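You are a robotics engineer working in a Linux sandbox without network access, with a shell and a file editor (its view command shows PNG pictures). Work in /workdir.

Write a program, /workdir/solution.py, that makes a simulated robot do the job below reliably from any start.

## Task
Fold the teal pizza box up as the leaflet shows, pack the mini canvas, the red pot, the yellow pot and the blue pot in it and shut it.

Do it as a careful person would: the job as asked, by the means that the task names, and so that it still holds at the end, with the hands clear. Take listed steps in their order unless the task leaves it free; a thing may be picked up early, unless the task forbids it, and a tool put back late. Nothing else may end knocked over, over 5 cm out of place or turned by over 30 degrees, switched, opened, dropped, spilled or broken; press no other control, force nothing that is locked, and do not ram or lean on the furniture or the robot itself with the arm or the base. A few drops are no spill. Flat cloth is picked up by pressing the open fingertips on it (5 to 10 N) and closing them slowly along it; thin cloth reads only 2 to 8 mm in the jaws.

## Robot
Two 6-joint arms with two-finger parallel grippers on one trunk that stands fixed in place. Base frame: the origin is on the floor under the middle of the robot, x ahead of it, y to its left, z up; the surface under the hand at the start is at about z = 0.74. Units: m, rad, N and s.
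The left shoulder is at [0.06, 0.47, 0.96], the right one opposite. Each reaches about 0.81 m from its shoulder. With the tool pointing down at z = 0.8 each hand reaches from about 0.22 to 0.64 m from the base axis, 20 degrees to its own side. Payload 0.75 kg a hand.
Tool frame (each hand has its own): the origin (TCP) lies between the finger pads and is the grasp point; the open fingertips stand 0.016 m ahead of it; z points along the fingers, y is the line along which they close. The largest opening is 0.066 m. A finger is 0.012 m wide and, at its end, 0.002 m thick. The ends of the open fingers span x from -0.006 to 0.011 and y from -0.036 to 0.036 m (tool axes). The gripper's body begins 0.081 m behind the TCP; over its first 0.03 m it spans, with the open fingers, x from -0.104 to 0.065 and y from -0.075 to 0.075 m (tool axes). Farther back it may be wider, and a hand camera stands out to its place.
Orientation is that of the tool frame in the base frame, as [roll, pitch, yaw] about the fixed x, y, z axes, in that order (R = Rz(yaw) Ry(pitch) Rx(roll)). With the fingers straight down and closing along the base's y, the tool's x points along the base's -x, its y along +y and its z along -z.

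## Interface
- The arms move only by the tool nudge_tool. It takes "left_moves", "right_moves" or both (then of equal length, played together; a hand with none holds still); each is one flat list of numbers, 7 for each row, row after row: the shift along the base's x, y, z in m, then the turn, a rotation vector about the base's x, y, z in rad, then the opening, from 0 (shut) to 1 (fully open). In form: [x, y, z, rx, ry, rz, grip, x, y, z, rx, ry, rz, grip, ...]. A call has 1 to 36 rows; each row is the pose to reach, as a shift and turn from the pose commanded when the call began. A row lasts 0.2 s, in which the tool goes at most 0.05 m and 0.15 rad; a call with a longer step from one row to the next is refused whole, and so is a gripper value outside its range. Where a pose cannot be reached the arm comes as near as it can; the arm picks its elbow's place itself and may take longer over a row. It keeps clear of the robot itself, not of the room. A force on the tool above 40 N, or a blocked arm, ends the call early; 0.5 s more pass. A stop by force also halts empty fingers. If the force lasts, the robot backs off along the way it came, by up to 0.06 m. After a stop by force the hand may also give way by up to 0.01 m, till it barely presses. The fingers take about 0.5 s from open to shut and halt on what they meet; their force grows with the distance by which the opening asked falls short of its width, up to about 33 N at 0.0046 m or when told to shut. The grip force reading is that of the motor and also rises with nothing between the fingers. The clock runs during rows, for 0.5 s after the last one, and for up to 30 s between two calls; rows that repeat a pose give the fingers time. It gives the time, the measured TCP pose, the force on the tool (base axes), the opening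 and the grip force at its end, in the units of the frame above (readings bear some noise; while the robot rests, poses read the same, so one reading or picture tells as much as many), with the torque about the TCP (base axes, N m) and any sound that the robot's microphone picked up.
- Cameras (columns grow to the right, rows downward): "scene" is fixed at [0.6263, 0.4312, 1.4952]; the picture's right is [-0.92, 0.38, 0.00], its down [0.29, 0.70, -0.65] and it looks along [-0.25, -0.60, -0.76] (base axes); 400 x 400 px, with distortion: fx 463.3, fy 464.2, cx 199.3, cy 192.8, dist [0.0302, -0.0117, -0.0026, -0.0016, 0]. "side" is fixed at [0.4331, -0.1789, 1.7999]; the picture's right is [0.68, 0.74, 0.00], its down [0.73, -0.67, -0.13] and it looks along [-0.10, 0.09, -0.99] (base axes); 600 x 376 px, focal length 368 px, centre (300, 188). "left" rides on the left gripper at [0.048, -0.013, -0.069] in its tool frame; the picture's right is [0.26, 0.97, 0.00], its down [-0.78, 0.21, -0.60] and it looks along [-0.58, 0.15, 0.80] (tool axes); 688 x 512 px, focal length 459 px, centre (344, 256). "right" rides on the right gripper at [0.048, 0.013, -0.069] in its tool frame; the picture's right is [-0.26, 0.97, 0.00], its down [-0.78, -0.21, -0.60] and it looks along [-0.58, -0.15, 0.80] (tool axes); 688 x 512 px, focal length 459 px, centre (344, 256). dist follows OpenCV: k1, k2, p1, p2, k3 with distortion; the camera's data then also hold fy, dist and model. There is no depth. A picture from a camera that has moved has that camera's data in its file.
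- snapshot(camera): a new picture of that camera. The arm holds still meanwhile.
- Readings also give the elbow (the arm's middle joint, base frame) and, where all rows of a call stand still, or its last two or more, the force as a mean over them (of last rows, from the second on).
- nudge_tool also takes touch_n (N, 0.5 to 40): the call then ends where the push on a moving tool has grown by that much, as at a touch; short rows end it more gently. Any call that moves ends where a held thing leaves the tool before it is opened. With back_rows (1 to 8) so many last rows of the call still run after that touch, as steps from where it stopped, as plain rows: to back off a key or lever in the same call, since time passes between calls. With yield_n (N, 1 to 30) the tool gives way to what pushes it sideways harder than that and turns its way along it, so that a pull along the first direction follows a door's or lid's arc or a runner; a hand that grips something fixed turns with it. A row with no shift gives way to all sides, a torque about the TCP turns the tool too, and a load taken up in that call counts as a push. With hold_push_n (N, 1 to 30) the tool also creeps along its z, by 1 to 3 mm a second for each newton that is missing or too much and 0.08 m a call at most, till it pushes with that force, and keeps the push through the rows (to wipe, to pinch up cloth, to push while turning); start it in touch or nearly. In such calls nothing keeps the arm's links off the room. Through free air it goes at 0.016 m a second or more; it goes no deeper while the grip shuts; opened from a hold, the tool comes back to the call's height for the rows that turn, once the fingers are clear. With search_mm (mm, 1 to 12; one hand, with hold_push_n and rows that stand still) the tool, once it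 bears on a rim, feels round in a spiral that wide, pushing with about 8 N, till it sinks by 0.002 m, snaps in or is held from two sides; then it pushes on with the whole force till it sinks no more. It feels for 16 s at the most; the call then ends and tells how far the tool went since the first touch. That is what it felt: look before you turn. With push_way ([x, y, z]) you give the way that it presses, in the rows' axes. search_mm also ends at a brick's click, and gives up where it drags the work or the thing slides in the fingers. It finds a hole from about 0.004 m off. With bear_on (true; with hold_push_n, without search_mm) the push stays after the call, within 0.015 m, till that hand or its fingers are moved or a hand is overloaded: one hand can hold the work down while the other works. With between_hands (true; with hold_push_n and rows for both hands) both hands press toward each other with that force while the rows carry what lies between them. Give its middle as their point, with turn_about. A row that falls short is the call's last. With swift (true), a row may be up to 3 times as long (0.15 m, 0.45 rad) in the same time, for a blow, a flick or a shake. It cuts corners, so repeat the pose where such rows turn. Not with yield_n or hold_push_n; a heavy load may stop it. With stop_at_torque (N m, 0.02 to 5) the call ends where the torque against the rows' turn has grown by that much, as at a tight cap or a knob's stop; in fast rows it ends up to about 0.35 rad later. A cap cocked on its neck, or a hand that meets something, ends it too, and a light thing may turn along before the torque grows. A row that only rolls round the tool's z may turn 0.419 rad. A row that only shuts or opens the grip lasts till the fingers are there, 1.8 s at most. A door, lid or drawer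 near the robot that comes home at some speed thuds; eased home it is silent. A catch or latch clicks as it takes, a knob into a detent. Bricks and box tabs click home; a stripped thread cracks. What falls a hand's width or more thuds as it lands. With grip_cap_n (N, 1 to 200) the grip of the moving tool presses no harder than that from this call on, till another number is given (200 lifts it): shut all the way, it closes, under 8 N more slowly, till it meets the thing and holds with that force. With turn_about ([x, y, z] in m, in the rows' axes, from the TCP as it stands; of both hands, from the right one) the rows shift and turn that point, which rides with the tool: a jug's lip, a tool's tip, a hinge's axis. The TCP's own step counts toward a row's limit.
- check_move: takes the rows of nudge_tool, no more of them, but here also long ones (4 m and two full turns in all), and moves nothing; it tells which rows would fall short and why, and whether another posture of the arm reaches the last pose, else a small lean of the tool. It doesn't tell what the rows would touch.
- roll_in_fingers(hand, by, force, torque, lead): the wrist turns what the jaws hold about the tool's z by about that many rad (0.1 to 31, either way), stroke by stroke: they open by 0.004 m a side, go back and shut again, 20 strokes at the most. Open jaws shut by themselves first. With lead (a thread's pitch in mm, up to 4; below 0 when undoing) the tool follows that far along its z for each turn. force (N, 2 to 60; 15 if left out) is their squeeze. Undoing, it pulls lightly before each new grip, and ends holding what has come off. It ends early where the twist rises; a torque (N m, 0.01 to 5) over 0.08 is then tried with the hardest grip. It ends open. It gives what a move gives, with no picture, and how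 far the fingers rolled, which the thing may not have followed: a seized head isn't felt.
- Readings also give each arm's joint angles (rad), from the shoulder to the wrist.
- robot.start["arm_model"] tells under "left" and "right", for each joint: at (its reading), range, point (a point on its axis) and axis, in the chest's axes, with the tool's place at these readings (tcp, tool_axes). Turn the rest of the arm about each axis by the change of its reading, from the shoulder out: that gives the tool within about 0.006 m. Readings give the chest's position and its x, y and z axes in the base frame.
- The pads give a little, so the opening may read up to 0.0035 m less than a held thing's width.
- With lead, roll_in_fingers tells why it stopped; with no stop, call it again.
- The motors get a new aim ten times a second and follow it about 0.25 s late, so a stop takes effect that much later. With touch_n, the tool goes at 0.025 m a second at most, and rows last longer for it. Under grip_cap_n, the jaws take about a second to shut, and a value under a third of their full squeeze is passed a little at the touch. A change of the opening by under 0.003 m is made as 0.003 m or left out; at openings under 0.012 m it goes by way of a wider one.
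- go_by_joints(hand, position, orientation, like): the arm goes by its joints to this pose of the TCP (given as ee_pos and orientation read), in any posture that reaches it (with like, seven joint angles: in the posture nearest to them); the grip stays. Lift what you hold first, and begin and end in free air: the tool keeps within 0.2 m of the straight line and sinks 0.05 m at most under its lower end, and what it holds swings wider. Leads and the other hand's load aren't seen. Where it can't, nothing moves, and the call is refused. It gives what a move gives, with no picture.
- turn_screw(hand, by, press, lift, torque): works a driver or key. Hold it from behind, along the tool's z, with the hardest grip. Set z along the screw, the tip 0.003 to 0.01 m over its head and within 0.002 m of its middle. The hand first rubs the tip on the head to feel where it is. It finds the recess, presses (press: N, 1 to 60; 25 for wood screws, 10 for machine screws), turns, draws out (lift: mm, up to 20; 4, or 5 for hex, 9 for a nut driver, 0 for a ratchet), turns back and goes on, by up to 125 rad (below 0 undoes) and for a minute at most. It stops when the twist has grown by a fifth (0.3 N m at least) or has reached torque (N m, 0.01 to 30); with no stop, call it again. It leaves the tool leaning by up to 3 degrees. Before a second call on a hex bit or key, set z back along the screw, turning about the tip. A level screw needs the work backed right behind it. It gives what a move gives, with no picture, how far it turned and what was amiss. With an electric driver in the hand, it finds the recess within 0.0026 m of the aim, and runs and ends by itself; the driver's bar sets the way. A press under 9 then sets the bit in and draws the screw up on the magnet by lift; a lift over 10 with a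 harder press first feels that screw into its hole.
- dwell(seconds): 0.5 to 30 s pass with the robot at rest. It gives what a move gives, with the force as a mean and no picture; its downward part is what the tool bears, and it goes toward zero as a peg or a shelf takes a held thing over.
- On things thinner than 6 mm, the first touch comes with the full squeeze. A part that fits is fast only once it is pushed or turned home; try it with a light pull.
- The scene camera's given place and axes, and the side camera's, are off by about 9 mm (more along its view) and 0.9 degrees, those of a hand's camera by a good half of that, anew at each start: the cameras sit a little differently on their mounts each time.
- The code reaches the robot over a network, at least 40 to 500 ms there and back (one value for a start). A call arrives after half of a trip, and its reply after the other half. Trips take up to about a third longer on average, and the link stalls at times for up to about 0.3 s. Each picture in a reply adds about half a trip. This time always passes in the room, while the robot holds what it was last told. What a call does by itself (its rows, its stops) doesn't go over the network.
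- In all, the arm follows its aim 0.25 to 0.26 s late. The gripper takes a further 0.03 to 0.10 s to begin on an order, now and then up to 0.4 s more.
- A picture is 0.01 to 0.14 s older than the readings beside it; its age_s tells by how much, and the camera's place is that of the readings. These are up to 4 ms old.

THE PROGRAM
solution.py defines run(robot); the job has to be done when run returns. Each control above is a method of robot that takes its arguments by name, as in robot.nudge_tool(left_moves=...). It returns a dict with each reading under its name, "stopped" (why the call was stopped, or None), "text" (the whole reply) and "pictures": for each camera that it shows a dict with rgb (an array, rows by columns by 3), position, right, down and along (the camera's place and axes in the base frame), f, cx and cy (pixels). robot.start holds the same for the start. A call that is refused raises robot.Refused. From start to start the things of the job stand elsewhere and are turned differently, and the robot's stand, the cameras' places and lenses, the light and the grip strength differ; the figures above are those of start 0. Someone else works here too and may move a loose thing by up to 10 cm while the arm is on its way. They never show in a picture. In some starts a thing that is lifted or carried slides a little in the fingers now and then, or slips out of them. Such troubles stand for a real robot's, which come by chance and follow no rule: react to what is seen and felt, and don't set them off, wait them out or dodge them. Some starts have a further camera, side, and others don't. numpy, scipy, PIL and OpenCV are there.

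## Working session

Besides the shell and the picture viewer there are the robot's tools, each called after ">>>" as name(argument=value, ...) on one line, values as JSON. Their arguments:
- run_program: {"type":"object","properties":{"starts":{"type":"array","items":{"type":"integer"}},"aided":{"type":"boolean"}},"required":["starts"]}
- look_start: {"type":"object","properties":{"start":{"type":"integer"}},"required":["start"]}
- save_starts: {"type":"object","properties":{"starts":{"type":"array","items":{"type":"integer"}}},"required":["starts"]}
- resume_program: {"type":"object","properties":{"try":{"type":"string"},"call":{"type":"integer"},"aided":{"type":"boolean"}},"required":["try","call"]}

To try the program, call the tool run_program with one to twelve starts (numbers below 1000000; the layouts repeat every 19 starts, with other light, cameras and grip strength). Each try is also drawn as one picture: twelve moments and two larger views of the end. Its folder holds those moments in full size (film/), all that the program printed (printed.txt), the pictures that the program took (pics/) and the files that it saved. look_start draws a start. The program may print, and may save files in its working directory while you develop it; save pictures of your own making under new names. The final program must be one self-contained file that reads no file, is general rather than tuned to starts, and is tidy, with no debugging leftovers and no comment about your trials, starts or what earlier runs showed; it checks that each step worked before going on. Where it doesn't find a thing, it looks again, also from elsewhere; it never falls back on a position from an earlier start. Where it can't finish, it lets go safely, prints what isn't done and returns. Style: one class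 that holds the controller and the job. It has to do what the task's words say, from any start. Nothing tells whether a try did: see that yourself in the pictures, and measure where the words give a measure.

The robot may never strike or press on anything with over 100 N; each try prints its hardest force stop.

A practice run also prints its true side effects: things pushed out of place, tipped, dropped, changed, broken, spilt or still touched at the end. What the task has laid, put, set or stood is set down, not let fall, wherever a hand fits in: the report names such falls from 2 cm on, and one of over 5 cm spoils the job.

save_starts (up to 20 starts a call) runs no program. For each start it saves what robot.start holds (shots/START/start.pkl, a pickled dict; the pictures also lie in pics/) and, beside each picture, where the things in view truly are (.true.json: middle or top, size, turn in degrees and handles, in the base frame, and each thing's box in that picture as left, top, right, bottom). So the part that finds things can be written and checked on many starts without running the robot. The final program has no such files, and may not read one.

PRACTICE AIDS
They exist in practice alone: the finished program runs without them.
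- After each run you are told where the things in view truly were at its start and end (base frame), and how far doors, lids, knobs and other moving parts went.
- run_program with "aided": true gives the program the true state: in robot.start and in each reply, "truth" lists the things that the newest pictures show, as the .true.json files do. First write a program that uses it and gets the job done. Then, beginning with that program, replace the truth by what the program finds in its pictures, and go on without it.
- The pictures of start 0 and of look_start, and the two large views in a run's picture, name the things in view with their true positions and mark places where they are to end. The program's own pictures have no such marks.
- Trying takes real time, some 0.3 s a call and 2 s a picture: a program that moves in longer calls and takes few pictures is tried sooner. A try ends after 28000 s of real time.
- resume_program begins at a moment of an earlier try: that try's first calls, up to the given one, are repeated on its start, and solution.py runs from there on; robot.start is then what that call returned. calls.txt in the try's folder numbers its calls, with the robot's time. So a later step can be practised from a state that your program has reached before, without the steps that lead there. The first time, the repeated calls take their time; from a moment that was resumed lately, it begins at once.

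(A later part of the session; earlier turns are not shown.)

>>> run_program(starts=[114,115,116,118,119,120,121,126,127], aided=true)

```text
start 114: the program ran to its end; ended at 1030 s after 555 calls; force stops 0; side effects: none; picture: runs/076_start114/film.png
truly, at the start (base frame, m): teal pizza box middle [0.285, -0.173, 0.741], turned 147.0 degrees; mini canvas middle [0.594, -0.101, 0.749], turned 26.0 degrees; teal pizza box inside top [0.284, -0.175, 0.743], turned 147.0 degrees; red pot middle [0.593, 0.11, 0.75], turned -42.0 degrees; yellow pot middle [0.407, 0.128, 0.75], turned 27.0 degrees; blue pot middle [0.509, 0.05, 0.75], turned -168.0 degrees; teal pizza box left side middle [0.378, -0.235, 0.741], turned to 0.0 degrees (shut 90.0, open 0.0); teal pizza box inner wall middle [0.381, -0.027, 0.741], turned to 0.0 degrees (shut 90.0, open 0.0); teal pizza box left front ear middle [0.443, -0.137, 0.741], turned to -0.0 degrees (shut 90.0, open 0.0); teal pizza box right front ear middle [0.256, -0.013, 0.741], turned to -0.0 degrees (shut 90.0, open 0.0); teal pizza box wall top middle [0.365, -0.051, 0.741], turned to -0.0 degrees (shut 90.0, open 0.0); teal pizza box front wall middle [0.349, -0.075, 0.741], turned to -0.0 degrees (shut 90.0, open 0.0); teal pizza box left back ear middle [0.314, -0.332, 0.741], turned to 0.0 degrees (shut 90.0, open 0.0); teal pizza box back wall middle [0.22, -0.271, 0.741], turned to -0.0 degrees (shut 90.0, open 0.0); teal pizza box right side middle [0.191, -0.111, 0.741], turned to 0.0 degrees (shut 90.0, open 0.0); teal pizza box right back ear middle [0.127, -0.209, 0.741], turned to 0.0 degrees (shut 90.0, open 0.0)
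truly, at the end (base frame, m): teal pizza box middle [0.393, -0.01, 0.741], turned 164.0 degrees; mini canvas middle [0.616, -0.083, 0.749], turned -56.0 degrees; teal pizza box inside top [0.393, -0.011, 0.743], turned 164.0 degrees; red pot middle [0.593, 0.11, 0.75], turned -42.0 degrees; yellow pot middle [0.527, 0.173, 0.75], turned 39.0 degrees; blue pot middle [0.599, 0.188, 0.75], turned -153.0 degrees; teal pizza box lid flap middle [0.312, -0.303, 0.857], turned to -11.9 degrees (shut 90.0, open 0.0); teal pizza box lid middle [0.336, -0.215, 0.802], turned to 20.2 degrees (shut 90.0, open 0.0); teal pizza box right lid wing middle [0.257, -0.185, 0.82], turned to 82.6 degrees (shut 90.0, open 0.0); teal pizza box left lid wing middle [0.423, -0.231, 0.819], turned to 73.2 degrees (shut 90.0, open 0.0); teal pizza box back wall middle [0.362, -0.122, 0.748], turned to 13.6 degrees (shut 90.0, open 0.0); teal pizza box right front ear middle [0.362, 0.091, 0.767], turned to 89.6 degrees (shut 90.0, open 0.0); teal pizza box right back ear middle [0.312, -0.083, 0.767], turned to 81.5 degrees (shut 90.0, open 0.0); teal pizza box wall top middle [0.417, 0.076, 0.793], turned to 86.7 degrees (shut 90.0, open 0.0); teal pizza box left back ear middle [0.426, -0.11, 0.767], turned to 90.1 degrees (shut 90.0, open 0.0); teal pizza box front wall middle [0.418, 0.079, 0.767], turned to 89.4 degrees (shut 90.0, open 0.0)
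truly, parts that move: teal pizza box left side turns from 90 (shut) to 0 (open) degrees: 0 at the start, 0 to 146.9 on the way, 89.1 at the end; teal pizza box inner wall turns from 90 (shut) to 0 (open) degrees: 0 at the start, 0 to 109.9 on the way, 92.5 at the end; teal pizza box left front ear turns from 90 (shut) to 0 (open) degrees: -0 at the start, -24.8 to 149.6 on the way, 89.6 at the end; teal pizza box right front ear turns from 90 (shut) to 0 (open) degrees: -0 at the start, -23.2 to 149.8 on the way, 89.6 at the end; teal pizza box wall top turns from 90 (shut) to 0 (open) degrees: -0 at the start, -0.4 to 98.2 on the way, 86.7 at the end; teal pizza box front wall turns from 90 (shut) to 0 (open) degrees: -0 at the start, -0.1 to 90.6 on the way, 89.4 at the end; teal pizza box left back ear turns from 90 (shut) to 0 (open) degrees: 0 at the start, -25.2 to 158.1 on the way, 90.1 at the end; teal pizza box back wall turns from 90 (shut) to 0 (open) degrees: -0 at the start, -9.8 to 14.7 on the way, 13.6 at the end
FAILED 11 ['11:481:the box is not to be seen', '11:514:the box is not to be seen', '11:546:the box is not to be seen'] | 393,-10,164 Rfe=90 Rbe=82 Lbe=90 fw=89 top=87 bw=14 lid=20 Rw=83 Lw=73 flap=-12

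start 115: the program ran to its end; ended at 1302 s after 689 calls; force stops 2, the hardest at 41 N; side effects: none; picture: runs/076_start115/film.png
truly, at the start (base frame, m): teal pizza box middle [0.4, -0.052, 0.741], turned -169.0 degrees; mini canvas middle [0.441, 0.362, 0.749], turned 84.0 degrees; teal pizza box inside top [0.4, -0.054, 0.743], turned -169.0 degrees; red pot middle [0.559, 0.237, 0.75], turned 165.0 degrees; yellow pot middle [0.314, 0.322, 0.75], turned -98.0 degrees; blue pot middle [0.449, 0.219, 0.75], turned -108.0 degrees; teal pizza box right side middle [0.29, -0.075, 0.741], turned to 0.0 degrees (shut 90.0, open 0.0); teal pizza box front wall middle [0.376, 0.062, 0.741], turned to -0.0 degrees (shut 90.0, open 0.0); teal pizza box right front ear middle [0.267, 0.04, 0.741], turned to -0.0 degrees (shut 90.0, open 0.0); teal pizza box wall top middle [0.371, 0.091, 0.741], turned to -0.0 degrees (shut 90.0, open 0.0); teal pizza box back wall middle [0.423, -0.167, 0.741], turned to -0.0 degrees (shut 90.0, open 0.0); teal pizza box inner wall middle [0.365, 0.119, 0.741], turned to 0.0 degrees (shut 90.0, open 0.0); teal pizza box left side middle [0.51, -0.03, 0.741], turned to 0.0 degrees (shut 90.0, open 0.0); teal pizza box right back ear middle [0.313, -0.189, 0.741], turned to 0.0 degrees (shut 90.0, open 0.0); teal pizza box left front ear middle [0.486, 0.085, 0.741], turned to -0.0 degrees (shut 90.0, open 0.0); teal pizza box left back ear middle [0.533, -0.145, 0.741], turned to 0.0 degrees (shut 90.0, open 0.0)
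truly, at the end (base frame, m): teal pizza box middle [0.439, 0.136, 0.741], turned 163.0 degrees; mini canvas middle [0.403, 0.112, 0.752], turned -17.0 degrees; teal pizza box inside top [0.439, 0.134, 0.743], turned 163.0 degrees; red pot middle [0.465, 0.093, 0.753], turned 99.0 degrees; yellow pot middle [0.481, 0.16, 0.753], turned -173.0 degrees; blue pot middle [0.419, 0.187, 0.753], turned 180.0 degrees; teal pizza box lid flap middle [0.372, -0.083, 0.915], turned to 69.5 degrees (shut 90.0, open 0.0); teal pizza box right front ear middle [0.41, 0.237, 0.767], turned to 89.6 degrees (shut 90.0, open 0.0); teal pizza box right side middle [0.356, 0.161, 0.767], turned to 89.2 degrees (shut 90.0, open 0.0); teal pizza box wall top middle [0.465, 0.22, 0.793], turned to 90.0 degrees (shut 90.0, open 0.0); teal pizza box front wall middle [0.466, 0.223, 0.767], turned to 89.4 degrees (shut 90.0, open 0.0); teal pizza box inner wall middle [0.464, 0.217, 0.767], turned to 89.2 degrees (shut 90.0, open 0.0); teal pizza box lid middle [0.383, -0.047, 0.828], turned to 36.5 degrees (shut 90.0, open 0.0); teal pizza box left lid wing middle [0.472, -0.06, 0.842], turned to 72.0 degrees (shut 90.0, open 0.0); teal pizza box right lid wing middle [0.307, -0.008, 0.842], turned to 82.9 degrees (shut 90.0, open 0.0); teal pizza box right back ear middle [0.356, 0.064, 0.767], turned to 80.9 degrees (shut 90.0, open 0.0)
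truly, parts that move: teal pizza box right side turns from 90 (shut) to 0 (open) degrees: 0 at the start, 0 to 145.8 on the way, 89.2 at the end; teal pizza box front wall turns from 90 (shut) to 0 (open) degrees: -0 at the start, -0.1 to 90.7 on the way, 89.4 at the end; teal pizza box right front ear turns from 90 (shut) to 0 (open) degrees: -0 at the start, -21.9 to 149.6 on the way, 89.6 at the end; teal pizza box wall top turns from 90 (shut) to 0 (open) degrees: -0 at the start, -0.4 to 97.3 on the way, 90 at the end; teal pizza box back wall turns from 90 (shut) to 0 (open) degrees: -0 at the start, -11.1 to 32 on the way, 18 at the end; teal pizza box inner wall turns from 90 (shut) to 0 (open) degrees: 0 at the start, 0 to 108 on the way, 89.2 at the end; teal pizza box left side turns from 90 (shut) to 0 (open) degrees: 0 at the start, 0 to 145.9 on the way, 89.3 at the end; teal pizza box right back ear turns from 90 (shut) to 0 (open) degrees: 0 at the start, -22.2 to 137.1 on the way, 80.9 at the end
FAILED 16 ['5:122:stopped in row 1 (right hand): the force on the to', '16:590:stopped in row 33 (right hand): the force on the t', '16:619:the box is not to be seen', '16:681:the box is not to be seen'] | 439,136,163 Rs=89 Rfe=90 Rbe=81 fw=89 top=90 iw=89 lid=36 Rw=83 Lw=72 flap=70

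start 116: the program ran to its end; ended at 423 s after 246 calls; force stops 0; side effects: none; picture: runs/076_start116/film.png
truly, at the start (base frame, m): teal pizza box middle [0.31, -0.181, 0.741], turned 157.0 degrees; mini canvas middle [0.603, 0.239, 0.749], turned -50.0 degrees; teal pizza box inside top [0.309, -0.182, 0.743], turned 157.0 degrees; red pot middle [0.365, 0.129, 0.75], turned 47.0 degrees; yellow pot middle [0.526, 0.153, 0.75], turned 160.0 degrees; blue pot middle [0.455, 0.03, 0.75], turned -26.0 degrees; teal pizza box front wall middle [0.357, -0.073, 0.741], turned to -0.0 degrees (shut 90.0, open 0.0); teal pizza box wall top middle [0.368, -0.047, 0.741], turned to -0.0 degrees (shut 90.0, open 0.0); teal pizza box inner wall middle [0.38, -0.021, 0.741], turned to 0.0 degrees (shut 90.0, open 0.0); teal pizza box left side middle [0.413, -0.226, 0.741], turned to 0.0 degrees (shut 90.0, open 0.0); teal pizza box right side middle [0.207, -0.136, 0.741], turned to 0.0 degrees (shut 90.0, open 0.0); teal pizza box left front ear middle [0.46, -0.118, 0.741], turned to -0.0 degrees (shut 90.0, open 0.0); teal pizza box right front ear middle [0.254, -0.028, 0.741], turned to -0.0 degrees (shut 90.0, open 0.0); teal pizza box back wall middle [0.263, -0.288, 0.741], turned to -0.0 degrees (shut 90.0, open 0.0); teal pizza box left back ear middle [0.366, -0.333, 0.741], turned to 0.0 degrees (shut 90.0, open 0.0); teal pizza box right back ear middle [0.161, -0.243, 0.741], turned to 0.0 degrees (shut 90.0, open 0.0)
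truly, at the end (base frame, m): teal pizza box middle [0.31, -0.181, 0.741], turned 157.0 degrees; mini canvas middle [0.603, 0.239, 0.749], turned -50.0 degrees; teal pizza box inside top [0.309, -0.182, 0.743], turned 157.0 degrees; red pot middle [0.365, 0.129, 0.75], turned 47.0 degrees; yellow pot middle [0.526, 0.153, 0.75], turned 160.0 degrees; blue pot middle [0.455, 0.03, 0.75], turned -26.0 degrees; teal pizza box back wall middle [0.263, -0.288, 0.741], turned to -0.0 degrees (shut 90.0, open 0.0); teal pizza box left back ear middle [0.366, -0.333, 0.741], turned to 0.0 degrees (shut 90.0, open 0.0); teal pizza box left side middle [0.413, -0.226, 0.741], turned to 0.0 degrees (shut 90.0, open 0.0); teal pizza box right back ear middle [0.161, -0.243, 0.741], turned to 0.0 degrees (shut 90.0, open 0.0); teal pizza box lid middle [0.219, -0.391, 0.741], turned to 0.0 degrees (shut 90.0, open 0.0); teal pizza box left lid wing middle [0.311, -0.435, 0.741], turned to 0.0 degrees (shut 90.0, open 0.0); teal pizza box right side middle [0.207, -0.136, 0.741], turned to 0.0 degrees (shut 90.0, open 0.0); teal pizza box front wall middle [0.357, -0.073, 0.741], turned to -0.0 degrees (shut 90.0, open 0.0); teal pizza box left front ear middle [0.46, -0.118, 0.741], turned to -0.0 degrees (shut 90.0, open 0.0); teal pizza box right lid wing middle [0.124, -0.354, 0.741], turned to 0.0 degrees (shut 90.0, open 0.0)
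truly, parts that move: teal pizza box front wall turns from 90 (shut) to 0 (open) degrees: -0 at the start, -0 to -0 on the way, -0 at the end; teal pizza box wall top turns from 90 (shut) to 0 (open) degrees: -0 at the start, -0 to -0 on the way, -0 at the end; teal pizza box inner wall turns from 90 (shut) to 0 (open) degrees: 0 at the start, 0 to 0 on the way, 0 at the end; teal pizza box left side turns from 90 (shut) to 0 (open) degrees: 0 at the start, 0 to 0 on the way, 0 at the end; teal pizza box right side turns from 90 (shut) to 0 (open) degrees: 0 at the start, 0 to 0 on the way, 0 at the end; teal pizza box left front ear turns from 90 (shut) to 0 (open) degrees: -0 at the start, -0 to -0 on the way, -0 at the end; teal pizza box right front ear turns from 90 (shut) to 0 (open) degrees: -0 at the start, -0 to -0 on the way, -0 at the end; teal pizza box back wall turns from 90 (shut) to 0 (open) degrees: -0 at the start, -0 to -0 on the way, -0 at the end
FAILED 4 ['4:136:the mini canvas is not to be seen', '4:187:the mini canvas is not to be seen', '4:238:the mini canvas is not to be seen'] | 310,-181,157

start 118: the program ran to its end; ended at 1149 s after 626 calls; force stops 3, the hardest at 40 N; side effects: none; picture: runs/076_start118/film.png
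truly, at the start (base frame, m): teal pizza box middle [0.495, -0.113, 0.741], turned 179.0 degrees; mini canvas middle [0.603, 0.3, 0.749], turned -88.0 degrees; teal pizza box inside top [0.495, -0.115, 0.743], turned 179.0 degrees; red pot middle [0.546, 0.208, 0.75], turned 152.0 degrees; yellow pot middle [0.446, 0.249, 0.75], turned 116.0 degrees; blue pot middle [0.395, 0.387, 0.75], turned 5.0 degrees; teal pizza box right side middle [0.383, -0.111, 0.741], turned to 0.0 degrees (shut 90.0, open 0.0); teal pizza box right front ear middle [0.386, 0.006, 0.741], turned to -0.0 degrees (shut 90.0, open 0.0); teal pizza box inner wall middle [0.499, 0.061, 0.741], turned to 0.0 degrees (shut 90.0, open 0.0); teal pizza box right back ear middle [0.381, -0.228, 0.741], turned to 0.0 degrees (shut 90.0, open 0.0); teal pizza box wall top middle [0.498, 0.033, 0.741], turned to -0.0 degrees (shut 90.0, open 0.0); teal pizza box front wall middle [0.498, 0.004, 0.741], turned to -0.0 degrees (shut 90.0, open 0.0); teal pizza box back wall middle [0.493, -0.23, 0.741], turned to -0.0 degrees (shut 90.0, open 0.0); teal pizza box right lid wing middle [0.389, -0.344, 0.741], turned to 0.0 degrees (shut 90.0, open 0.0); teal pizza box left front ear middle [0.61, 0.002, 0.741], turned to -0.0 degrees (shut 90.0, open 0.0)
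truly, at the end (base frame, m): teal pizza box middle [0.431, 0.031, 0.741], turned 173.0 degrees; mini canvas middle [0.398, -0.005, 0.752], turned 173.0 degrees; teal pizza box inside top [0.431, 0.029, 0.743], turned 173.0 degrees; red pot middle [0.46, -0.023, 0.753], turned 99.0 degrees; yellow pot middle [0.464, 0.049, 0.753], turned 51.0 degrees; blue pot middle [0.397, 0.059, 0.753], turned -78.0 degrees; teal pizza box lid flap middle [0.408, -0.166, 0.941], turned to 67.9 degrees (shut 90.0, open 0.0); teal pizza box right lid wing middle [0.33, -0.115, 0.861], turned to 86.2 degrees (shut 90.0, open 0.0); teal pizza box lid middle [0.411, -0.14, 0.849], turned to 25.8 degrees (shut 90.0, open 0.0); teal pizza box right front ear middle [0.385, 0.125, 0.767], turned to 89.6 degrees (shut 90.0, open 0.0); teal pizza box wall top middle [0.442, 0.119, 0.793], turned to 88.3 degrees (shut 90.0, open 0.0); teal pizza box left lid wing middle [0.499, -0.135, 0.861], turned to 76.8 degrees (shut 90.0, open 0.0); teal pizza box front wall middle [0.442, 0.122, 0.767], turned to 89.4 degrees (shut 90.0, open 0.0); teal pizza box inner wall middle [0.441, 0.115, 0.768], turned to 90.9 degrees (shut 90.0, open 0.0); teal pizza box right side middle [0.345, 0.041, 0.767], turned to 89.8 degrees (shut 90.0, open 0.0); teal pizza box left front ear middle [0.499, 0.112, 0.767], turned to 89.6 degrees (shut 90.0, open 0.0)
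truly, parts that move: teal pizza box right side turns from 90 (shut) to 0 (open) degrees: 0 at the start, 0 to 146 on the way, 89.8 at the end; teal pizza box right front ear turns from 90 (shut) to 0 (open) degrees: -0 at the start, -22.5 to 149.6 on the way, 89.6 at the end; teal pizza box inner wall turns from 90 (shut) to 0 (open) degrees: 0 at the start, 0 to 107.4 on the way, 90.9 at the end; teal pizza box right back ear turns from 90 (shut) to 0 (open) degrees: 0 at the start, -22.8 to 144.4 on the way, 85.7 at the end; teal pizza box wall top turns from 90 (shut) to 0 (open) degrees: -0 at the start, -0.4 to 97.8 on the way, 88.3 at the end; teal pizza box front wall turns from 90 (shut) to 0 (open) degrees: -0 at the start, -0.1 to 90.7 on the way, 89.4 at the end; teal pizza box back wall turns from 90 (shut) to 0 (open) degrees: -0 at the start, -9.9 to 90.6 on the way, 83.4 at the end; teal pizza box right lid wing turns from 90 (shut) to 0 (open) degrees: 0 at the start, 0 to 146 on the way, 86.2 at the end
FAILED 16 ['16:544:stopped in row 35 (right hand): the force on the t', '16:580:stopped in row 35 (right hand): the force on the t', '16:616:stopped in row 35 (right hand): the force on the t'] | 431,31,173 Rs=90 Rfe=90 Lfe=90 fw=89 top=88 iw=91 lid=26 Rw=86 Lw=77 flap=68

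start 119: the program ran to its end; ended at 1283 s after 696 calls; force stops 3, the hardest at 40 N; side effects: none; picture: runs/076_start119/film.png
truly, at the start (base frame, m): teal pizza box middle [0.48, -0.018, 0.741], turned -160.0 degrees; mini canvas middle [0.558, 0.223, 0.749], turned -177.0 degrees; teal pizza box inside top [0.481, -0.019, 0.743], turned -160.0 degrees; red pot middle [0.631, 0.282, 0.75], turned 92.0 degrees; yellow pot middle [0.459, 0.271, 0.75], turned -7.0 degrees; blue pot middle [0.39, 0.257, 0.75], turned 52.0 degrees; teal pizza box right side middle [0.375, -0.057, 0.741], turned to 0.0 degrees (shut 90.0, open 0.0); teal pizza box right front ear middle [0.334, 0.053, 0.741], turned to -0.0 degrees (shut 90.0, open 0.0); teal pizza box inner wall middle [0.419, 0.146, 0.741], turned to 0.0 degrees (shut 90.0, open 0.0); teal pizza box right back ear middle [0.416, -0.166, 0.741], turned to 0.0 degrees (shut 90.0, open 0.0); teal pizza box front wall middle [0.439, 0.092, 0.741], turned to -0.0 degrees (shut 90.0, open 0.0); teal pizza box wall top middle [0.429, 0.119, 0.741], turned to -0.0 degrees (shut 90.0, open 0.0); teal pizza box left front ear middle [0.544, 0.132, 0.741], turned to -0.0 degrees (shut 90.0, open 0.0); teal pizza box back wall middle [0.521, -0.128, 0.741], turned to -0.0 degrees (shut 90.0, open 0.0); teal pizza box right lid wing middle [0.466, -0.271, 0.741], turned to 0.0 degrees (shut 90.0, open 0.0); teal pizza box left side middle [0.586, 0.022, 0.741], turned to 0.0 degrees (shut 90.0, open 0.0)
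truly, at the end (base frame, m): teal pizza box middle [0.433, 0.026, 0.741], turned 178.0 degrees; mini canvas middle [0.405, -0.009, 0.752], turned 180.0 degrees; teal pizza box inside top [0.433, 0.024, 0.743], turned 178.0 degrees; red pot middle [0.47, -0.02, 0.753], turned 16.0 degrees; yellow pot middle [0.469, 0.051, 0.753], turned -72.0 degrees; blue pot middle [0.4, 0.058, 0.753], turned -6.0 degrees; teal pizza box lid flap middle [0.427, -0.175, 0.938], turned to 69.3 degrees (shut 90.0, open 0.0); teal pizza box right lid wing middle [0.344, -0.13, 0.859], turned to 83.6 degrees (shut 90.0, open 0.0); teal pizza box lid middle [0.428, -0.149, 0.846], turned to 28.4 degrees (shut 90.0, open 0.0); teal pizza box right front ear middle [0.378, 0.116, 0.767], turned to 89.6 degrees (shut 90.0, open 0.0); teal pizza box wall top middle [0.436, 0.115, 0.793], turned to 86.7 degrees (shut 90.0, open 0.0); teal pizza box front wall middle [0.436, 0.118, 0.767], turned to 89.4 degrees (shut 90.0, open 0.0); teal pizza box inner wall middle [0.436, 0.111, 0.768], turned to 92.5 degrees (shut 90.0, open 0.0); teal pizza box left lid wing middle [0.515, -0.136, 0.858], turned to 76.1 degrees (shut 90.0, open 0.0); teal pizza box left front ear middle [0.494, 0.113, 0.768], turned to 89.6 degrees (shut 90.0, open 0.0); teal pizza box right side middle [0.346, 0.029, 0.767], turned to 89.1 degrees (shut 90.0, open 0.0)
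truly, parts that move: teal pizza box right side turns from 90 (shut) to 0 (open) degrees: 0 at the start, 0 to 145 on the way, 89.1 at the end; teal pizza box right front ear turns from 90 (shut) to 0 (open) degrees: -0 at the start, -19.8 to 149.7 on the way, 89.6 at the end; teal pizza box inner wall turns from 90 (shut) to 0 (open) degrees: 0 at the start, 0 to 108.1 on the way, 92.5 at the end; teal pizza box right back ear turns from 90 (shut) to 0 (open) degrees: 0 at the start, -20.1 to 142.6 on the way, 84.2 at the end; teal pizza box front wall turns from 90 (shut) to 0 (open) degrees: -0 at the start, -0.1 to 90.8 on the way, 89.4 at the end; teal pizza box wall top turns from 90 (shut) to 0 (open) degrees: -0 at the start, -0.4 to 98.1 on the way, 86.7 at the end; teal pizza box left front ear turns from 90 (shut) to 0 (open) degrees: -0 at the start, -21 to 149.4 on the way, 89.6 at the end; teal pizza box back wall turns from 90 (shut) to 0 (open) degrees: -0 at the start, -10 to 90.7 on the way, 77.5 at the end
FAILED 16 ['4:99:there is no way to move the mini canvas aside', '16:612:stopped in row 35 (right hand): the force on the t', '16:649:stopped in row 35 (right hand): the force on the t', '16:686:stopped in row 35 (right hand): the force on the t'] | 433,26,178 Rs=89 Rfe=90 Lfe=90 fw=89 top=87 iw=92 lid=28 Rw=84 Lw=76 flap=69

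start 120: the program ran to its end; ended at 1183 s after 687 calls; force stops 0; side effects: none; picture: runs/076_start120/film.png
truly, at the start (base frame, m): teal pizza box middle [0.353, -0.101, 0.741], turned 156.0 degrees; mini canvas middle [0.607, 0.054, 0.749], turned -36.0 degrees; teal pizza box inside top [0.352, -0.102, 0.743], turned 156.0 degrees; red pot middle [0.4, 0.166, 0.75], turned -153.0 degrees; yellow pot middle [0.57, -0.175, 0.75], turned 171.0 degrees; blue pot middle [0.603, 0.168, 0.75], turned -156.0 degrees; teal pizza box left side middle [0.455, -0.147, 0.741], turned to 0.0 degrees (shut 90.0, open 0.0); teal pizza box left back ear middle [0.407, -0.253, 0.741], turned to 0.0 degrees (shut 90.0, open 0.0); teal pizza box back wall middle [0.305, -0.207, 0.741], turned to -0.0 degrees (shut 90.0, open 0.0); teal pizza box left front ear middle [0.503, -0.039, 0.741], turned to -0.0 degrees (shut 90.0, open 0.0); teal pizza box front wall middle [0.401, 0.006, 0.741], turned to -0.0 degrees (shut 90.0, open 0.0); teal pizza box right side middle [0.25, -0.054, 0.741], turned to 0.0 degrees (shut 90.0, open 0.0); teal pizza box right back ear middle [0.203, -0.161, 0.741], turned to 0.0 degrees (shut 90.0, open 0.0); teal pizza box left lid wing middle [0.35, -0.355, 0.741], turned to 0.0 degrees (shut 90.0, open 0.0); teal pizza box lid middle [0.258, -0.31, 0.741], turned to 0.0 degrees (shut 90.0, open 0.0); teal pizza box right front ear middle [0.299, 0.053, 0.741], turned to -0.0 degrees (shut 90.0, open 0.0)
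truly, at the end (base frame, m): teal pizza box middle [0.414, 0.03, 0.741], turned 148.0 degrees; mini canvas middle [0.374, 0.017, 0.752], turned -34.0 degrees; teal pizza box inside top [0.413, 0.028, 0.743], turned 148.0 degrees; red pot middle [0.428, -0.016, 0.753], turned 129.0 degrees; yellow pot middle [0.35, -0.286, 0.75], turned 170.0 degrees; blue pot middle [0.603, 0.168, 0.75], turned -156.0 degrees; teal pizza box lid flap middle [0.255, -0.23, 0.838], turned to 63.3 degrees (shut 90.0, open 0.0); teal pizza box left lid wing middle [0.372, -0.2, 0.807], turned to 82.6 degrees (shut 90.0, open 0.0); teal pizza box lid middle [0.298, -0.159, 0.787], turned to 2.0 degrees (shut 90.0, open 0.0); teal pizza box right lid wing middle [0.229, -0.112, 0.807], turned to 86.4 degrees (shut 90.0, open 0.0); teal pizza box right front ear middle [0.411, 0.135, 0.767], turned to 89.6 degrees (shut 90.0, open 0.0); teal pizza box right side middle [0.34, 0.075, 0.767], turned to 89.2 degrees (shut 90.0, open 0.0); teal pizza box wall top middle [0.46, 0.105, 0.793], turned to 88.5 degrees (shut 90.0, open 0.0); teal pizza box left back ear middle [0.417, -0.077, 0.767], turned to 88.3 degrees (shut 90.0, open 0.0); teal pizza box back wall middle [0.354, -0.069, 0.75], turned to 18.3 degrees (shut 90.0, open 0.0); teal pizza box front wall middle [0.462, 0.108, 0.767], turned to 89.4 degrees (shut 90.0, open 0.0)
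truly, parts that move: teal pizza box left side turns from 90 (shut) to 0 (open) degrees: 0 at the start, 0 to 146.5 on the way, 89.2 at the end; teal pizza box left back ear turns from 90 (shut) to 0 (open) degrees: 0 at the start, -24 to 149.9 on the way, 88.3 at the end; teal pizza box back wall turns from 90 (shut) to 0 (open) degrees: -0 at the start, -8.9 to 31.6 on the way, 18.3 at the end; teal pizza box left front ear turns from 90 (shut) to 0 (open) degrees: -0 at the start, -23.7 to 149.5 on the way, 89.6 at the end; teal pizza box front wall turns from 90 (shut) to 0 (open) degrees: -0 at the start, -0.1 to 90.6 on the way, 89.4 at the end; teal pizza box right side turns from 90 (shut) to 0 (open) degrees: 0 at the start, 0 to 147 on the way, 89.2 at the end; teal pizza box right back ear turns from 90 (shut) to 0 (open) degrees: 0 at the start, -25.9 to 149.3 on the way, 88 at the end; teal pizza box left lid wing turns from 90 (shut) to 0 (open) degrees: 0 at the start, 0 to 145.3 on the way, 82.6 at the end
FAILED 14 ['12:505:there is no way to move the mini canvas aside', '12:540:there is no way to move the mini canvas aside', '14:609:there is no way to move the yellow pot aside', '14:644:there is no way to move the yellow pot aside', '14:679:there is no way to move the yellow pot aside'] | 414,30,148 Rs=89 Rfe=90 Lbe=88 fw=89 top=88 bw=18 lid=2 Rw=86 Lw=83 flap=63

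start 121: the program ran to its end; ended at 1446 s after 722 calls; force stops 1, the hardest at 41 N; side effects: none; picture: runs/076_start121/film.png
truly, at the start (base frame, m): teal pizza box middle [0.433, -0.26, 0.741], turned 114.0 degrees; mini canvas middle [0.663, 0.163, 0.749], turned -10.0 degrees; teal pizza box inside top [0.431, -0.261, 0.743], turned 114.0 degrees; red pot middle [0.46, -0.037, 0.75], turned -37.0 degrees; yellow pot middle [0.548, -0.028, 0.75], turned 134.0 degrees; blue pot middle [0.361, -0.034, 0.75], turned -38.0 degrees; teal pizza box back wall middle [0.326, -0.307, 0.741], turned to -0.0 degrees (shut 90.0, open 0.0); teal pizza box left side middle [0.478, -0.363, 0.741], turned to 0.0 degrees (shut 90.0, open 0.0); teal pizza box left back ear middle [0.371, -0.41, 0.741], turned to 0.0 degrees (shut 90.0, open 0.0); leaflet middle [0.506, -0.542, 0.873], turned -141.0 degrees; teal pizza box right side middle [0.388, -0.158, 0.741], turned to 0.0 degrees (shut 90.0, open 0.0); teal pizza box right back ear middle [0.281, -0.204, 0.741], turned to 0.0 degrees (shut 90.0, open 0.0); teal pizza box front wall middle [0.541, -0.214, 0.741], turned to -0.0 degrees (shut 90.0, open 0.0); teal pizza box lid middle [0.223, -0.352, 0.741], turned to 0.0 degrees (shut 90.0, open 0.0); teal pizza box left front ear middle [0.585, -0.316, 0.741], turned to -0.0 degrees (shut 90.0, open 0.0); teal pizza box left lid wing middle [0.261, -0.447, 0.741], turned to 0.0 degrees (shut 90.0, open 0.0)
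truly, at the end (base frame, m): teal pizza box middle [0.368, -0.038, 0.741], turned 179.0 degrees; mini canvas middle [0.663, 0.163, 0.749], turned -10.0 degrees; teal pizza box inside top [0.368, -0.04, 0.743], turned 179.0 degrees; red pot middle [0.57, 0.118, 0.75], turned -13.0 degrees; yellow pot middle [0.539, 0.177, 0.75], turned 148.0 degrees; blue pot middle [0.596, 0.208, 0.75], turned -4.0 degrees; teal pizza box lid middle [0.363, -0.268, 0.742], turned to -0.0 degrees (shut 90.0, open 0.0); teal pizza box right back ear middle [0.276, -0.153, 0.767], turned to -0.5 degrees (shut 90.0, open 0.0); teal pizza box right lid wing middle [0.261, -0.269, 0.742], turned to 0.4 degrees (shut 90.0, open 0.0); teal pizza box lid flap middle [0.361, -0.375, 0.742], turned to 0.0 degrees (shut 90.0, open 0.0); teal pizza box back wall middle [0.365, -0.156, 0.741], turned to 0.0 degrees (shut 90.0, open 0.0); teal pizza box wall top middle [0.37, 0.093, 0.778], turned to 35.0 degrees (shut 90.0, open 0.0); teal pizza box inner wall middle [0.37, 0.072, 0.794], turned to 72.8 degrees (shut 90.0, open 0.0); teal pizza box left back ear middle [0.454, -0.157, 0.767], turned to -0.7 degrees (shut 90.0, open 0.0); teal pizza box left lid wing middle [0.465, -0.273, 0.742], turned to 1.0 degrees (shut 90.0, open 0.0); teal pizza box front wall middle [0.37, 0.073, 0.758], turned to 40.7 degrees (shut 90.0, open 0.0)
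truly, parts that move: teal pizza box back wall turns from 90 (shut) to 0 (open) degrees: -0 at the start, -0.2 to 2.3 on the way, 0 at the end; teal pizza box left side turns from 90 (shut) to 0 (open) degrees: 0 at the start, -0.1 to 142.8 on the way, 84.7 at the end; teal pizza box left back ear turns from 90 (shut) to 0 (open) degrees: 0 at the start, -14.1 to 1.4 on the way, -0.7 at the end; teal pizza box right side turns from 90 (shut) to 0 (open) degrees: 0 at the start, -0.1 to 141 on the way, 83.8 at the end; teal pizza box right back ear turns from 90 (shut) to 0 (open) degrees: 0 at the start, -10.5 to 0.8 on the way, -0.5 at the end; teal pizza box front wall turns from 90 (shut) to 0 (open) degrees: -0 at the start, -1 to 92.1 on the way, 40.7 at the end; teal pizza box lid turns from 90 (shut) to 0 (open) degrees: 0 at the start, -0.4 to 0.2 on the way, -0 at the end; teal pizza box left front ear turns from 90 (shut) to 0 (open) degrees: -0 at the start, -13.8 to 149 on the way, 88.1 at the end
FAILED 7 ['4:93:the red pot is not in the jaws', '7:634:the tabs have not clicked', '7:687:the front wall is not in the jaws', '7:712:stopped in row 3 (left hand): the force on the too'] | 368,-38,179 fw=41 top=35 iw=73

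start 126: the program ran to its end; ended at 561 s after 297 calls; force stops 0; side effects: none; picture: runs/076_start126/film.png
truly, at the start (base frame, m): teal pizza box middle [0.329, -0.249, 0.741], turned 99.0 degrees; mini canvas middle [0.581, 0.079, 0.749], turned -49.0 degrees; teal pizza box inside top [0.327, -0.25, 0.743], turned 99.0 degrees; red pot middle [0.379, -0.024, 0.75], turned -110.0 degrees; yellow pot middle [0.585, -0.019, 0.75], turned 31.0 degrees; blue pot middle [0.485, -0.026, 0.75], turned 149.0 degrees; teal pizza box right side middle [0.311, -0.139, 0.741], turned to 0.0 degrees (shut 90.0, open 0.0); teal pizza box front wall middle [0.444, -0.231, 0.741], turned to -0.0 degrees (shut 90.0, open 0.0); teal pizza box right front ear middle [0.427, -0.12, 0.741], turned to -0.0 degrees (shut 90.0, open 0.0); teal pizza box wall top middle [0.473, -0.226, 0.741], turned to -0.0 degrees (shut 90.0, open 0.0); teal pizza box inner wall middle [0.501, -0.221, 0.741], turned to 0.0 degrees (shut 90.0, open 0.0); teal pizza box left side middle [0.347, -0.36, 0.741], turned to 0.0 degrees (shut 90.0, open 0.0); teal pizza box back wall middle [0.213, -0.268, 0.741], turned to -0.0 degrees (shut 90.0, open 0.0); teal pizza box right back ear middle [0.195, -0.157, 0.741], turned to 0.0 degrees (shut 90.0, open 0.0); teal pizza box left front ear middle [0.463, -0.341, 0.741], turned to -0.0 degrees (shut 90.0, open 0.0); teal pizza box left back ear middle [0.231, -0.379, 0.741], turned to 0.0 degrees (shut 90.0, open 0.0)
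truly, at the end (base frame, m): teal pizza box middle [0.329, -0.249, 0.741], turned 99.0 degrees; mini canvas middle [0.547, 0.127, 0.749], turned -49.0 degrees; teal pizza box inside top [0.327, -0.25, 0.743], turned 99.0 degrees; red pot middle [0.379, -0.024, 0.75], turned -110.0 degrees; yellow pot middle [0.585, -0.019, 0.75], turned 31.0 degrees; blue pot middle [0.485, -0.026, 0.75], turned 149.0 degrees; teal pizza box back wall middle [0.213, -0.268, 0.741], turned to -0.0 degrees (shut 90.0, open 0.0); teal pizza box left side middle [0.347, -0.36, 0.741], turned to 0.0 degrees (shut 90.0, open 0.0); teal pizza box right side middle [0.311, -0.139, 0.741], turned to 0.0 degrees (shut 90.0, open 0.0); teal pizza box left back ear middle [0.231, -0.379, 0.741], turned to 0.0 degrees (shut 90.0, open 0.0); teal pizza box front wall middle [0.444, -0.231, 0.741], turned to -0.0 degrees (shut 90.0, open 0.0); teal pizza box right back ear middle [0.195, -0.157, 0.741], turned to 0.0 degrees (shut 90.0, open 0.0); teal pizza box left front ear middle [0.463, -0.341, 0.741], turned to -0.0 degrees (shut 90.0, open 0.0); teal pizza box wall top middle [0.473, -0.226, 0.741], turned to -0.0 degrees (shut 90.0, open 0.0); teal pizza box right front ear middle [0.427, -0.12, 0.741], turned to -0.0 degrees (shut 90.0, open 0.0); teal pizza box inner wall middle [0.501, -0.221, 0.741], turned to 0.0 degrees (shut 90.0, open 0.0)
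truly, parts that move: teal pizza box right side turns from 90 (shut) to 0 (open) degrees: 0 at the start, 0 to 0 on the way, 0 at the end; teal pizza box front wall turns from 90 (shut) to 0 (open) degrees: -0 at the start, -0 to -0 on the way, -0 at the end; teal pizza box right front ear turns from 90 (shut) to 0 (open) degrees: -0 at the start, -0 to -0 on the way, -0 at the end; teal pizza box wall top turns from 90 (shut) to 0 (open) degrees: -0 at the start, -0 to -0 on the way, -0 at the end; teal pizza box inner wall turns from 90 (shut) to 0 (open) degrees: 0 at the start, 0 to 0 on the way, 0 at the end; teal pizza box left side turns from 90 (shut) to 0 (open) degrees: 0 at the start, 0 to 0 on the way, 0 at the end; teal pizza box back wall turns from 90 (shut) to 0 (open) degrees: -0 at the start, -0 to -0 on the way, -0 at the end; teal pizza box right back ear turns from 90 (shut) to 0 (open) degrees: 0 at the start, 0 to 0 on the way, 0 at the end
FAILED 4 ['4:130:the mini canvas is not to be seen from close by', '4:225:the mini canvas is not to be seen from close by', '4:289:the mini canvas is not to be seen from close by'] | 329,-249,99

start 127: the program ran to its end; ended at 1489 s after 855 calls; force stops 1, the hardest at 41 N; side effects: kit yellow on the floor; kit box right side is still touched; kit box does not stay where it was left; kit canvas does not stay where it was left; picture: runs/076_start127/film.png
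truly, at the start (base frame, m): teal pizza box middle [0.341, -0.256, 0.741], turned 145.0 degrees; mini canvas middle [0.643, 0.084, 0.749], turned 134.0 degrees; teal pizza box inside top [0.34, -0.257, 0.743], turned 145.0 degrees; red pot middle [0.501, 0.175, 0.75], turned -83.0 degrees; yellow pot middle [0.508, -0.071, 0.75], turned 121.0 degrees; blue pot middle [0.55, -0.001, 0.75], turned 14.0 degrees; teal pizza box right front ear middle [0.316, -0.095, 0.741], turned to -0.0 degrees (shut 90.0, open 0.0); teal pizza box inner wall middle [0.44, -0.112, 0.741], turned to 0.0 degrees (shut 90.0, open 0.0); teal pizza box wall top middle [0.424, -0.136, 0.741], turned to -0.0 degrees (shut 90.0, open 0.0); teal pizza box left side middle [0.433, -0.32, 0.741], turned to 0.0 degrees (shut 90.0, open 0.0); teal pizza box back wall middle [0.274, -0.352, 0.741], turned to -0.0 degrees (shut 90.0, open 0.0); teal pizza box front wall middle [0.408, -0.159, 0.741], turned to -0.0 degrees (shut 90.0, open 0.0); teal pizza box right side middle [0.249, -0.192, 0.741], turned to 0.0 degrees (shut 90.0, open 0.0); teal pizza box left back ear middle [0.366, -0.416, 0.741], turned to 0.0 degrees (shut 90.0, open 0.0); teal pizza box left front ear middle [0.5, -0.223, 0.741], turned to -0.0 degrees (shut 90.0, open 0.0); leaflet middle [0.584, -0.426, 0.873], turned -133.0 degrees
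truly, at the end (base frame, m): teal pizza box middle [0.284, 0.196, 1.002], turned -41.0 degrees; mini canvas middle [0.283, 0.215, 0.944], turned 143.0 degrees; teal pizza box inside top [0.286, 0.197, 1.002], turned -41.0 degrees; red pot middle [0.445, -0.01, 0.75], turned -164.0 degrees; yellow pot middle [0.351, 0.33, 0.01], turned 84.0 degrees; blue pot middle [0.601, 0.175, 0.75], turned 32.0 degrees; teal pizza box left back ear middle [0.366, 0.222, 0.931], turned to 83.6 degrees (shut 90.0, open 0.0); teal pizza box left side middle [0.272, 0.234, 0.921], turned to 89.0 degrees (shut 90.0, open 0.0); teal pizza box back wall middle [0.399, 0.19, 0.98], turned to 11.8 degrees (shut 90.0, open 0.0); teal pizza box right back ear middle [0.39, 0.203, 1.044], turned to 78.4 degrees (shut 90.0, open 0.0); teal pizza box right side middle [0.303, 0.208, 1.09], turned to 89.2 degrees (shut 90.0, open 0.0); teal pizza box wall top middle [0.204, 0.254, 1.026], turned to 86.4 degrees (shut 90.0, open 0.0); teal pizza box inner wall middle [0.205, 0.23, 1.022], turned to 92.8 degrees (shut 90.0, open 0.0); teal pizza box front wall middle [0.198, 0.23, 1.023], turned to 89.4 degrees (shut 90.0, open 0.0); teal pizza box left front ear middle [0.191, 0.238, 0.966], turned to 89.6 degrees (shut 90.0, open 0.0); teal pizza box right front ear middle [0.211, 0.221, 1.078], turned to 89.6 degrees (shut 90.0, open 0.0)
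truly, parts that move: teal pizza box right front ear turns from 90 (shut) to 0 (open) degrees: -0 at the start, -26.6 to 149.4 on the way, 89.6 at the end; teal pizza box inner wall turns from 90 (shut) to 0 (open) degrees: 0 at the start, 0 to 109.7 on the way, 92.8 at the end; teal pizza box wall top turns from 90 (shut) to 0 (open) degrees: -0 at the start, -0.4 to 98.1 on the way, 86.4 at the end; teal pizza box left side turns from 90 (shut) to 0 (open) degrees: 0 at the start, 0 to 145.4 on the way, 89 at the end; teal pizza box back wall turns from 90 (shut) to 0 (open) degrees: -0 at the start, -10.7 to 12.1 on the way, 11.8 at the end; teal pizza box front wall turns from 90 (shut) to 0 (open) degrees: -0 at the start, -0.1 to 90.8 on the way, 89.4 at the end; teal pizza box right side turns from 90 (shut) to 0 (open) degrees: 0 at the start, 0 to 147.4 on the way, 89.2 at the end; teal pizza box left back ear turns from 90 (shut) to 0 (open) degrees: 0 at the start, -20.9 to 152.7 on the way, 83.6 at the end
FAILED 14 ['5:231:stopped in row 4 (right hand): the force on the to', '9:488:the box is not to be seen', '9:521:the right hand does not reach [374. -58. 973.]', '12:647:there is no way to move the mini canvas aside', '14:745:the yellow pot is not to be seen', '14:796:the yellow pot is not to be seen', '14:847:the yellow pot is not to be seen'] | 283,196,320 t82 Rs=89 Ls=89 Rfe=90 Lfe=90 Lbe=84 fw=89 top=86 iw=93 bw=12 lid=33
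```

```bash
cd /workdir; for d in runs/076*; do echo $d; grep -E "SETBACK" $d/log.txt | cut -c1-200; grep STEP $d/log.txt | tail -1 | cut -c1-100; done
```

```text
runs/076_start114
481 SETBACK the box is not to be seen ['fold_flap:1822', 'watch_lid:1756', 'track_box:1084'] | 393,-10,165 Rs=89 Ls=89 Rfe=90 Lfe=90 Rbe=82 Lbe=90 fw=90 top=89 iw=91 Rw=83
514 SETBACK the box is not to be seen ['fold_flap:1822', 'watch_lid:1756', 'track_box:1084'] | 393,-11,165 Rs=89 Ls=89 Rfe=90 Lfe=90 Rbe=82 Lbe=90 fw=90 top=88 iw=92 Rw=83
546 SETBACK the box is not to be seen ['fold_flap:1822', 'watch_lid:1756', 'track_box:1084'] | 393,-10,164 Rs=89 Ls=89 Rfe=90 Lfe=90 Rbe=82 Lbe=90 fw=90 top=88 iw=93 Rw=83
468 STEP 10 folding the wings t=918 wall=1379 cpu=28 | 387,-11,166 t15 Rs=89 Ls=89 Rfe=90 Lfe=90 fw=
runs/076_start115
122 SETBACK stopped in row 1 (right hand): the force on the tool passed its limit at 40 N (the readings are from after the stop); the commanded pose is now the measured one ['fold_sides:1510', 'lift_s
590 SETBACK stopped in row 33 (right hand): the force on the tool passed its limit at 41 N (the readings are from after the stop); the commanded pose is now the measured one ['shut:1896', 'tuck:1885',
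619 SETBACK the box is not to be seen ['shut:1894', 'inspect:1341', 'track_box:1084'] | 427,50,174 Rs=89 Rfe=90 Rbe=81 fw=89 top=87 iw=92 lid=31 Rw=83 Lw=72 flap=70
681 SETBACK the box is not to be seen ['shut:1906', 'inspect:1341', 'track_box:1084'] | 439,136,163 Rs=89 Rfe=90 Rbe=81 Lbe=86 top=90 bw=18 lid=36 Rw=83 Lw=72 flap=70
562 STEP 15 packing the blue pot t=1082 wall=1574 cpu=29 | 411,25,165 Rs=89 Ls=89 Rfe=90 Lfe=90 Rbe=
runs/076_start116
136 SETBACK the mini canvas is not to be seen ['clear_workplace:1267', 'set_aside:1244', 'locate:1131', 'survey:1110'] | 310,-181,157 
187 SETBACK the mini canvas is not to be seen ['clear_workplace:1265', 'survey:1110'] | 310,-181,157 
238 SETBACK the mini canvas is not to be seen ['clear_workplace:1265', 'survey:1110'] | 310,-181,157 
87 STEP 3 finding the things t=141 wall=190 cpu=23 | 310,-181,157  e(-3,-2,-1.0,t0) 
runs/076_start118
544 SETBACK stopped in row 35 (right hand): the force on the tool passed its limit at 40 N (the readings are from after the stop); the commanded pose is now the measured one ['shut:1896', 'tuck:1885',
580 SETBACK stopped in row 35 (right hand): the force on the tool passed its limit at 40 N (the readings are from after the stop); the commanded pose is now the measured one ['shut:1896', 'tuck:1885',
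616 SETBACK stopped in row 35 (right hand): the force on the tool passed its limit at 40 N (the readings are from after the stop); the commanded pose is now the measured one ['shut:1896', 'tuck:1885',
516 STEP 15 packing the blue pot t=959 wall=1429 cpu=26 | 411,25,165 Rs=90 Rfe=90 Lfe=90 Rbe=85 fw=8
runs/076_start119
99 SETBACK there is no way to move the mini canvas aside ['clear_workplace:1267', 'set_aside:1249'] | 480,-18,200 
612 SETBACK stopped in row 35 (right hand): the force on the tool passed its limit at 40 N (the readings are from after the stop); the commanded pose is now the measured one ['shut:1896', 'tuck:1885',
649 SETBACK stopped in row 35 (right hand): the force on the tool passed its limit at 40 N (the readings are from after the stop); the commanded pose is now the measured one ['shut:1896', 'tuck:1885',
686 SETBACK stopped in row 35 (right hand): the force on the tool passed its limit at 40 N (the readings are from after the stop); the commanded pose is now the measured one ['shut:1896', 'tuck:1885',
583 STEP 15 packing the blue pot t=1087 wall=1716 cpu=29 | 412,21,165 Rs=90 Rfe=90 Lfe=90 Rbe=85 fw=
runs/076_start120
505 SETBACK there is no way to move the mini canvas aside ['pack:1859', 'set_aside:1249'] | 409,31,166 Ls=89 Rfe=90 Lfe=90 fw=89 top=88 iw=91 lid=4 Rw=86 Lw=86 flap=68
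540 SETBACK there is no way to move the mini canvas aside ['pack:1859', 'set_aside:1249'] | 409,31,166 Rs=89 Rfe=90 Lfe=90 fw=89 top=88 iw=91 lid=4 Rw=86 Lw=86 flap=68
609 SETBACK there is no way to move the yellow pot aside ['pack:1859', 'set_aside:1249'] | 408,31,164 Ls=89 Rfe=90 Rbe=88 Lbe=88 top=88 bw=26 lid=3 Rw=86 Lw=83 flap=68
644 SETBACK there is no way to move the yellow pot aside ['pack:1859', 'set_aside:1249'] | 408,30,163 Rfe=90 Lbe=88 fw=89 top=88 bw=21 Rw=86 Lw=83 flap=68
679 SETBACK there is no way to move the yellow pot aside ['pack:1859', 'set_aside:1249'] | 414,30,148 Rs=89 Rfe=90 Rbe=88 Lbe=88 top=88 bw=18 lid=2 Rw=86 Lw=83 flap=63
582 STEP 13 packing the red pot t=1042 wall=1643 cpu=32 | 410,30,166 Rs=89 Ls=89 Rbe=88 Lbe=88 top=8
runs/076_start121
93 SETBACK the red pot is not in the jaws ['clear_workplace:1267', 'set_aside:1247', 'transfer:1179'] | 433,-260,114 
634 SETBACK the tabs have not clicked ['fold_front_wall:1697', 'latch_front_wall:1678'] | 364,-33,180 Ls=85 Rfe=88 Lfe=88 fw=46 top=33 iw=71
687 SETBACK the front wall is not in the jaws ['fold_front_wall:1697', 'latch_front_wall:1661'] | 363,-34,181 Rs=86 Ls=86 Rfe=87 Lfe=87 fw=67 top=8 iw=106
712 SETBACK stopped in row 3 (left hand): the force on the tool passed its limit at 41 N (the readings are from after the stop); the commanded pose is now the measured one ['fold_front_wall:1697', 'la
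565 STEP 6 turning the front ears in t=1140 wall=1473 cpu=34 | 367,-30,180 Ls=85 Rfe=88 Lfe=88 e(2,0
runs/076_start126
130 SETBACK the mini canvas is not to be seen from close by ['clear_workplace:1267', 'set_aside:1244', 'locate:1134'] | 329,-249,99 
225 SETBACK the mini canvas is not to be seen from close by ['clear_workplace:1267', 'set_aside:1244', 'locate:1134'] | 329,-249,99 
289 SETBACK the mini canvas is not to be seen from close by ['clear_workplace:1267', 'set_aside:1244', 'locate:1134'] | 329,-249,99 
72 STEP 3 finding the things t=116 wall=163 cpu=12 | 329,-249,99  e(5,1,0.5,t0) 
runs/076_start127
231 SETBACK stopped in row 4 (right hand): the force on the tool passed its limit at 41 N (the readings are from after the stop); the commanded pose is now the measured one ['fold_sides:1510', 'lift_s
488 SETBACK the box is not to be seen ['raise_lid:1803', 'watch_lid:1756', 'track_box:1084'] | 389,-14,164 Rs=89 Ls=89 Rfe=90 Lfe=90 Rbe=79 Lbe=84 fw=90 top=89 iw=91 bw=9
521 SETBACK the right hand does not reach [374. -58. 973.] ['raise_lid:1801', 'swing:1772', 'move:661', 'move_both:653', 'need_posture:556'] | 397,-14,166 t4 Rs=89 Ls=89 Rfe=90 Lfe=90 fw=90 top=89 iw=
647 SETBACK there is no way to move the mini canvas aside ['pack:1859', 'set_aside:1249'] | 369,1,182 Ls=89 Rfe=90 Lfe=90 fw=89 top=86 iw=93 lid=27 Rw=86 Lw=68 flap=68
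745 SETBACK the yellow pot is not to be seen ['pack:1851', 'locate:1131', 'survey:1110'] | 457,203,276 t80 Rs=90 Ls=89 Lfe=90 Lbe=84 fw=89 top=86 iw=93 bw=12 lid=33 Lw=69
796 SETBACK the yellow pot is not to be seen ['pack:1851', 'locate:1131', 'survey:1110'] | 290,259,247 t81 Rs=90 Ls=89 Rfe=90 Lfe=90 Lbe=84 fw=89 top=86 iw=93 bw=12 lid=33
847 SETBACK the yellow pot is not to be seen ['pack:1851', 'locate:1131', 'survey:1110'] | 460,204,281 t78 Rs=89 Ls=89 Lfe=90 Lbe=84 fw=89 top=86 iw=93 bw=12 lid=33 Lw=69
694 STEP 13 packing the red pot t=1248 wall=2010 cpu=36 | 279,201,315 t83 Rs=90 Ls=89 Rfe=90 Lfe=90 
```

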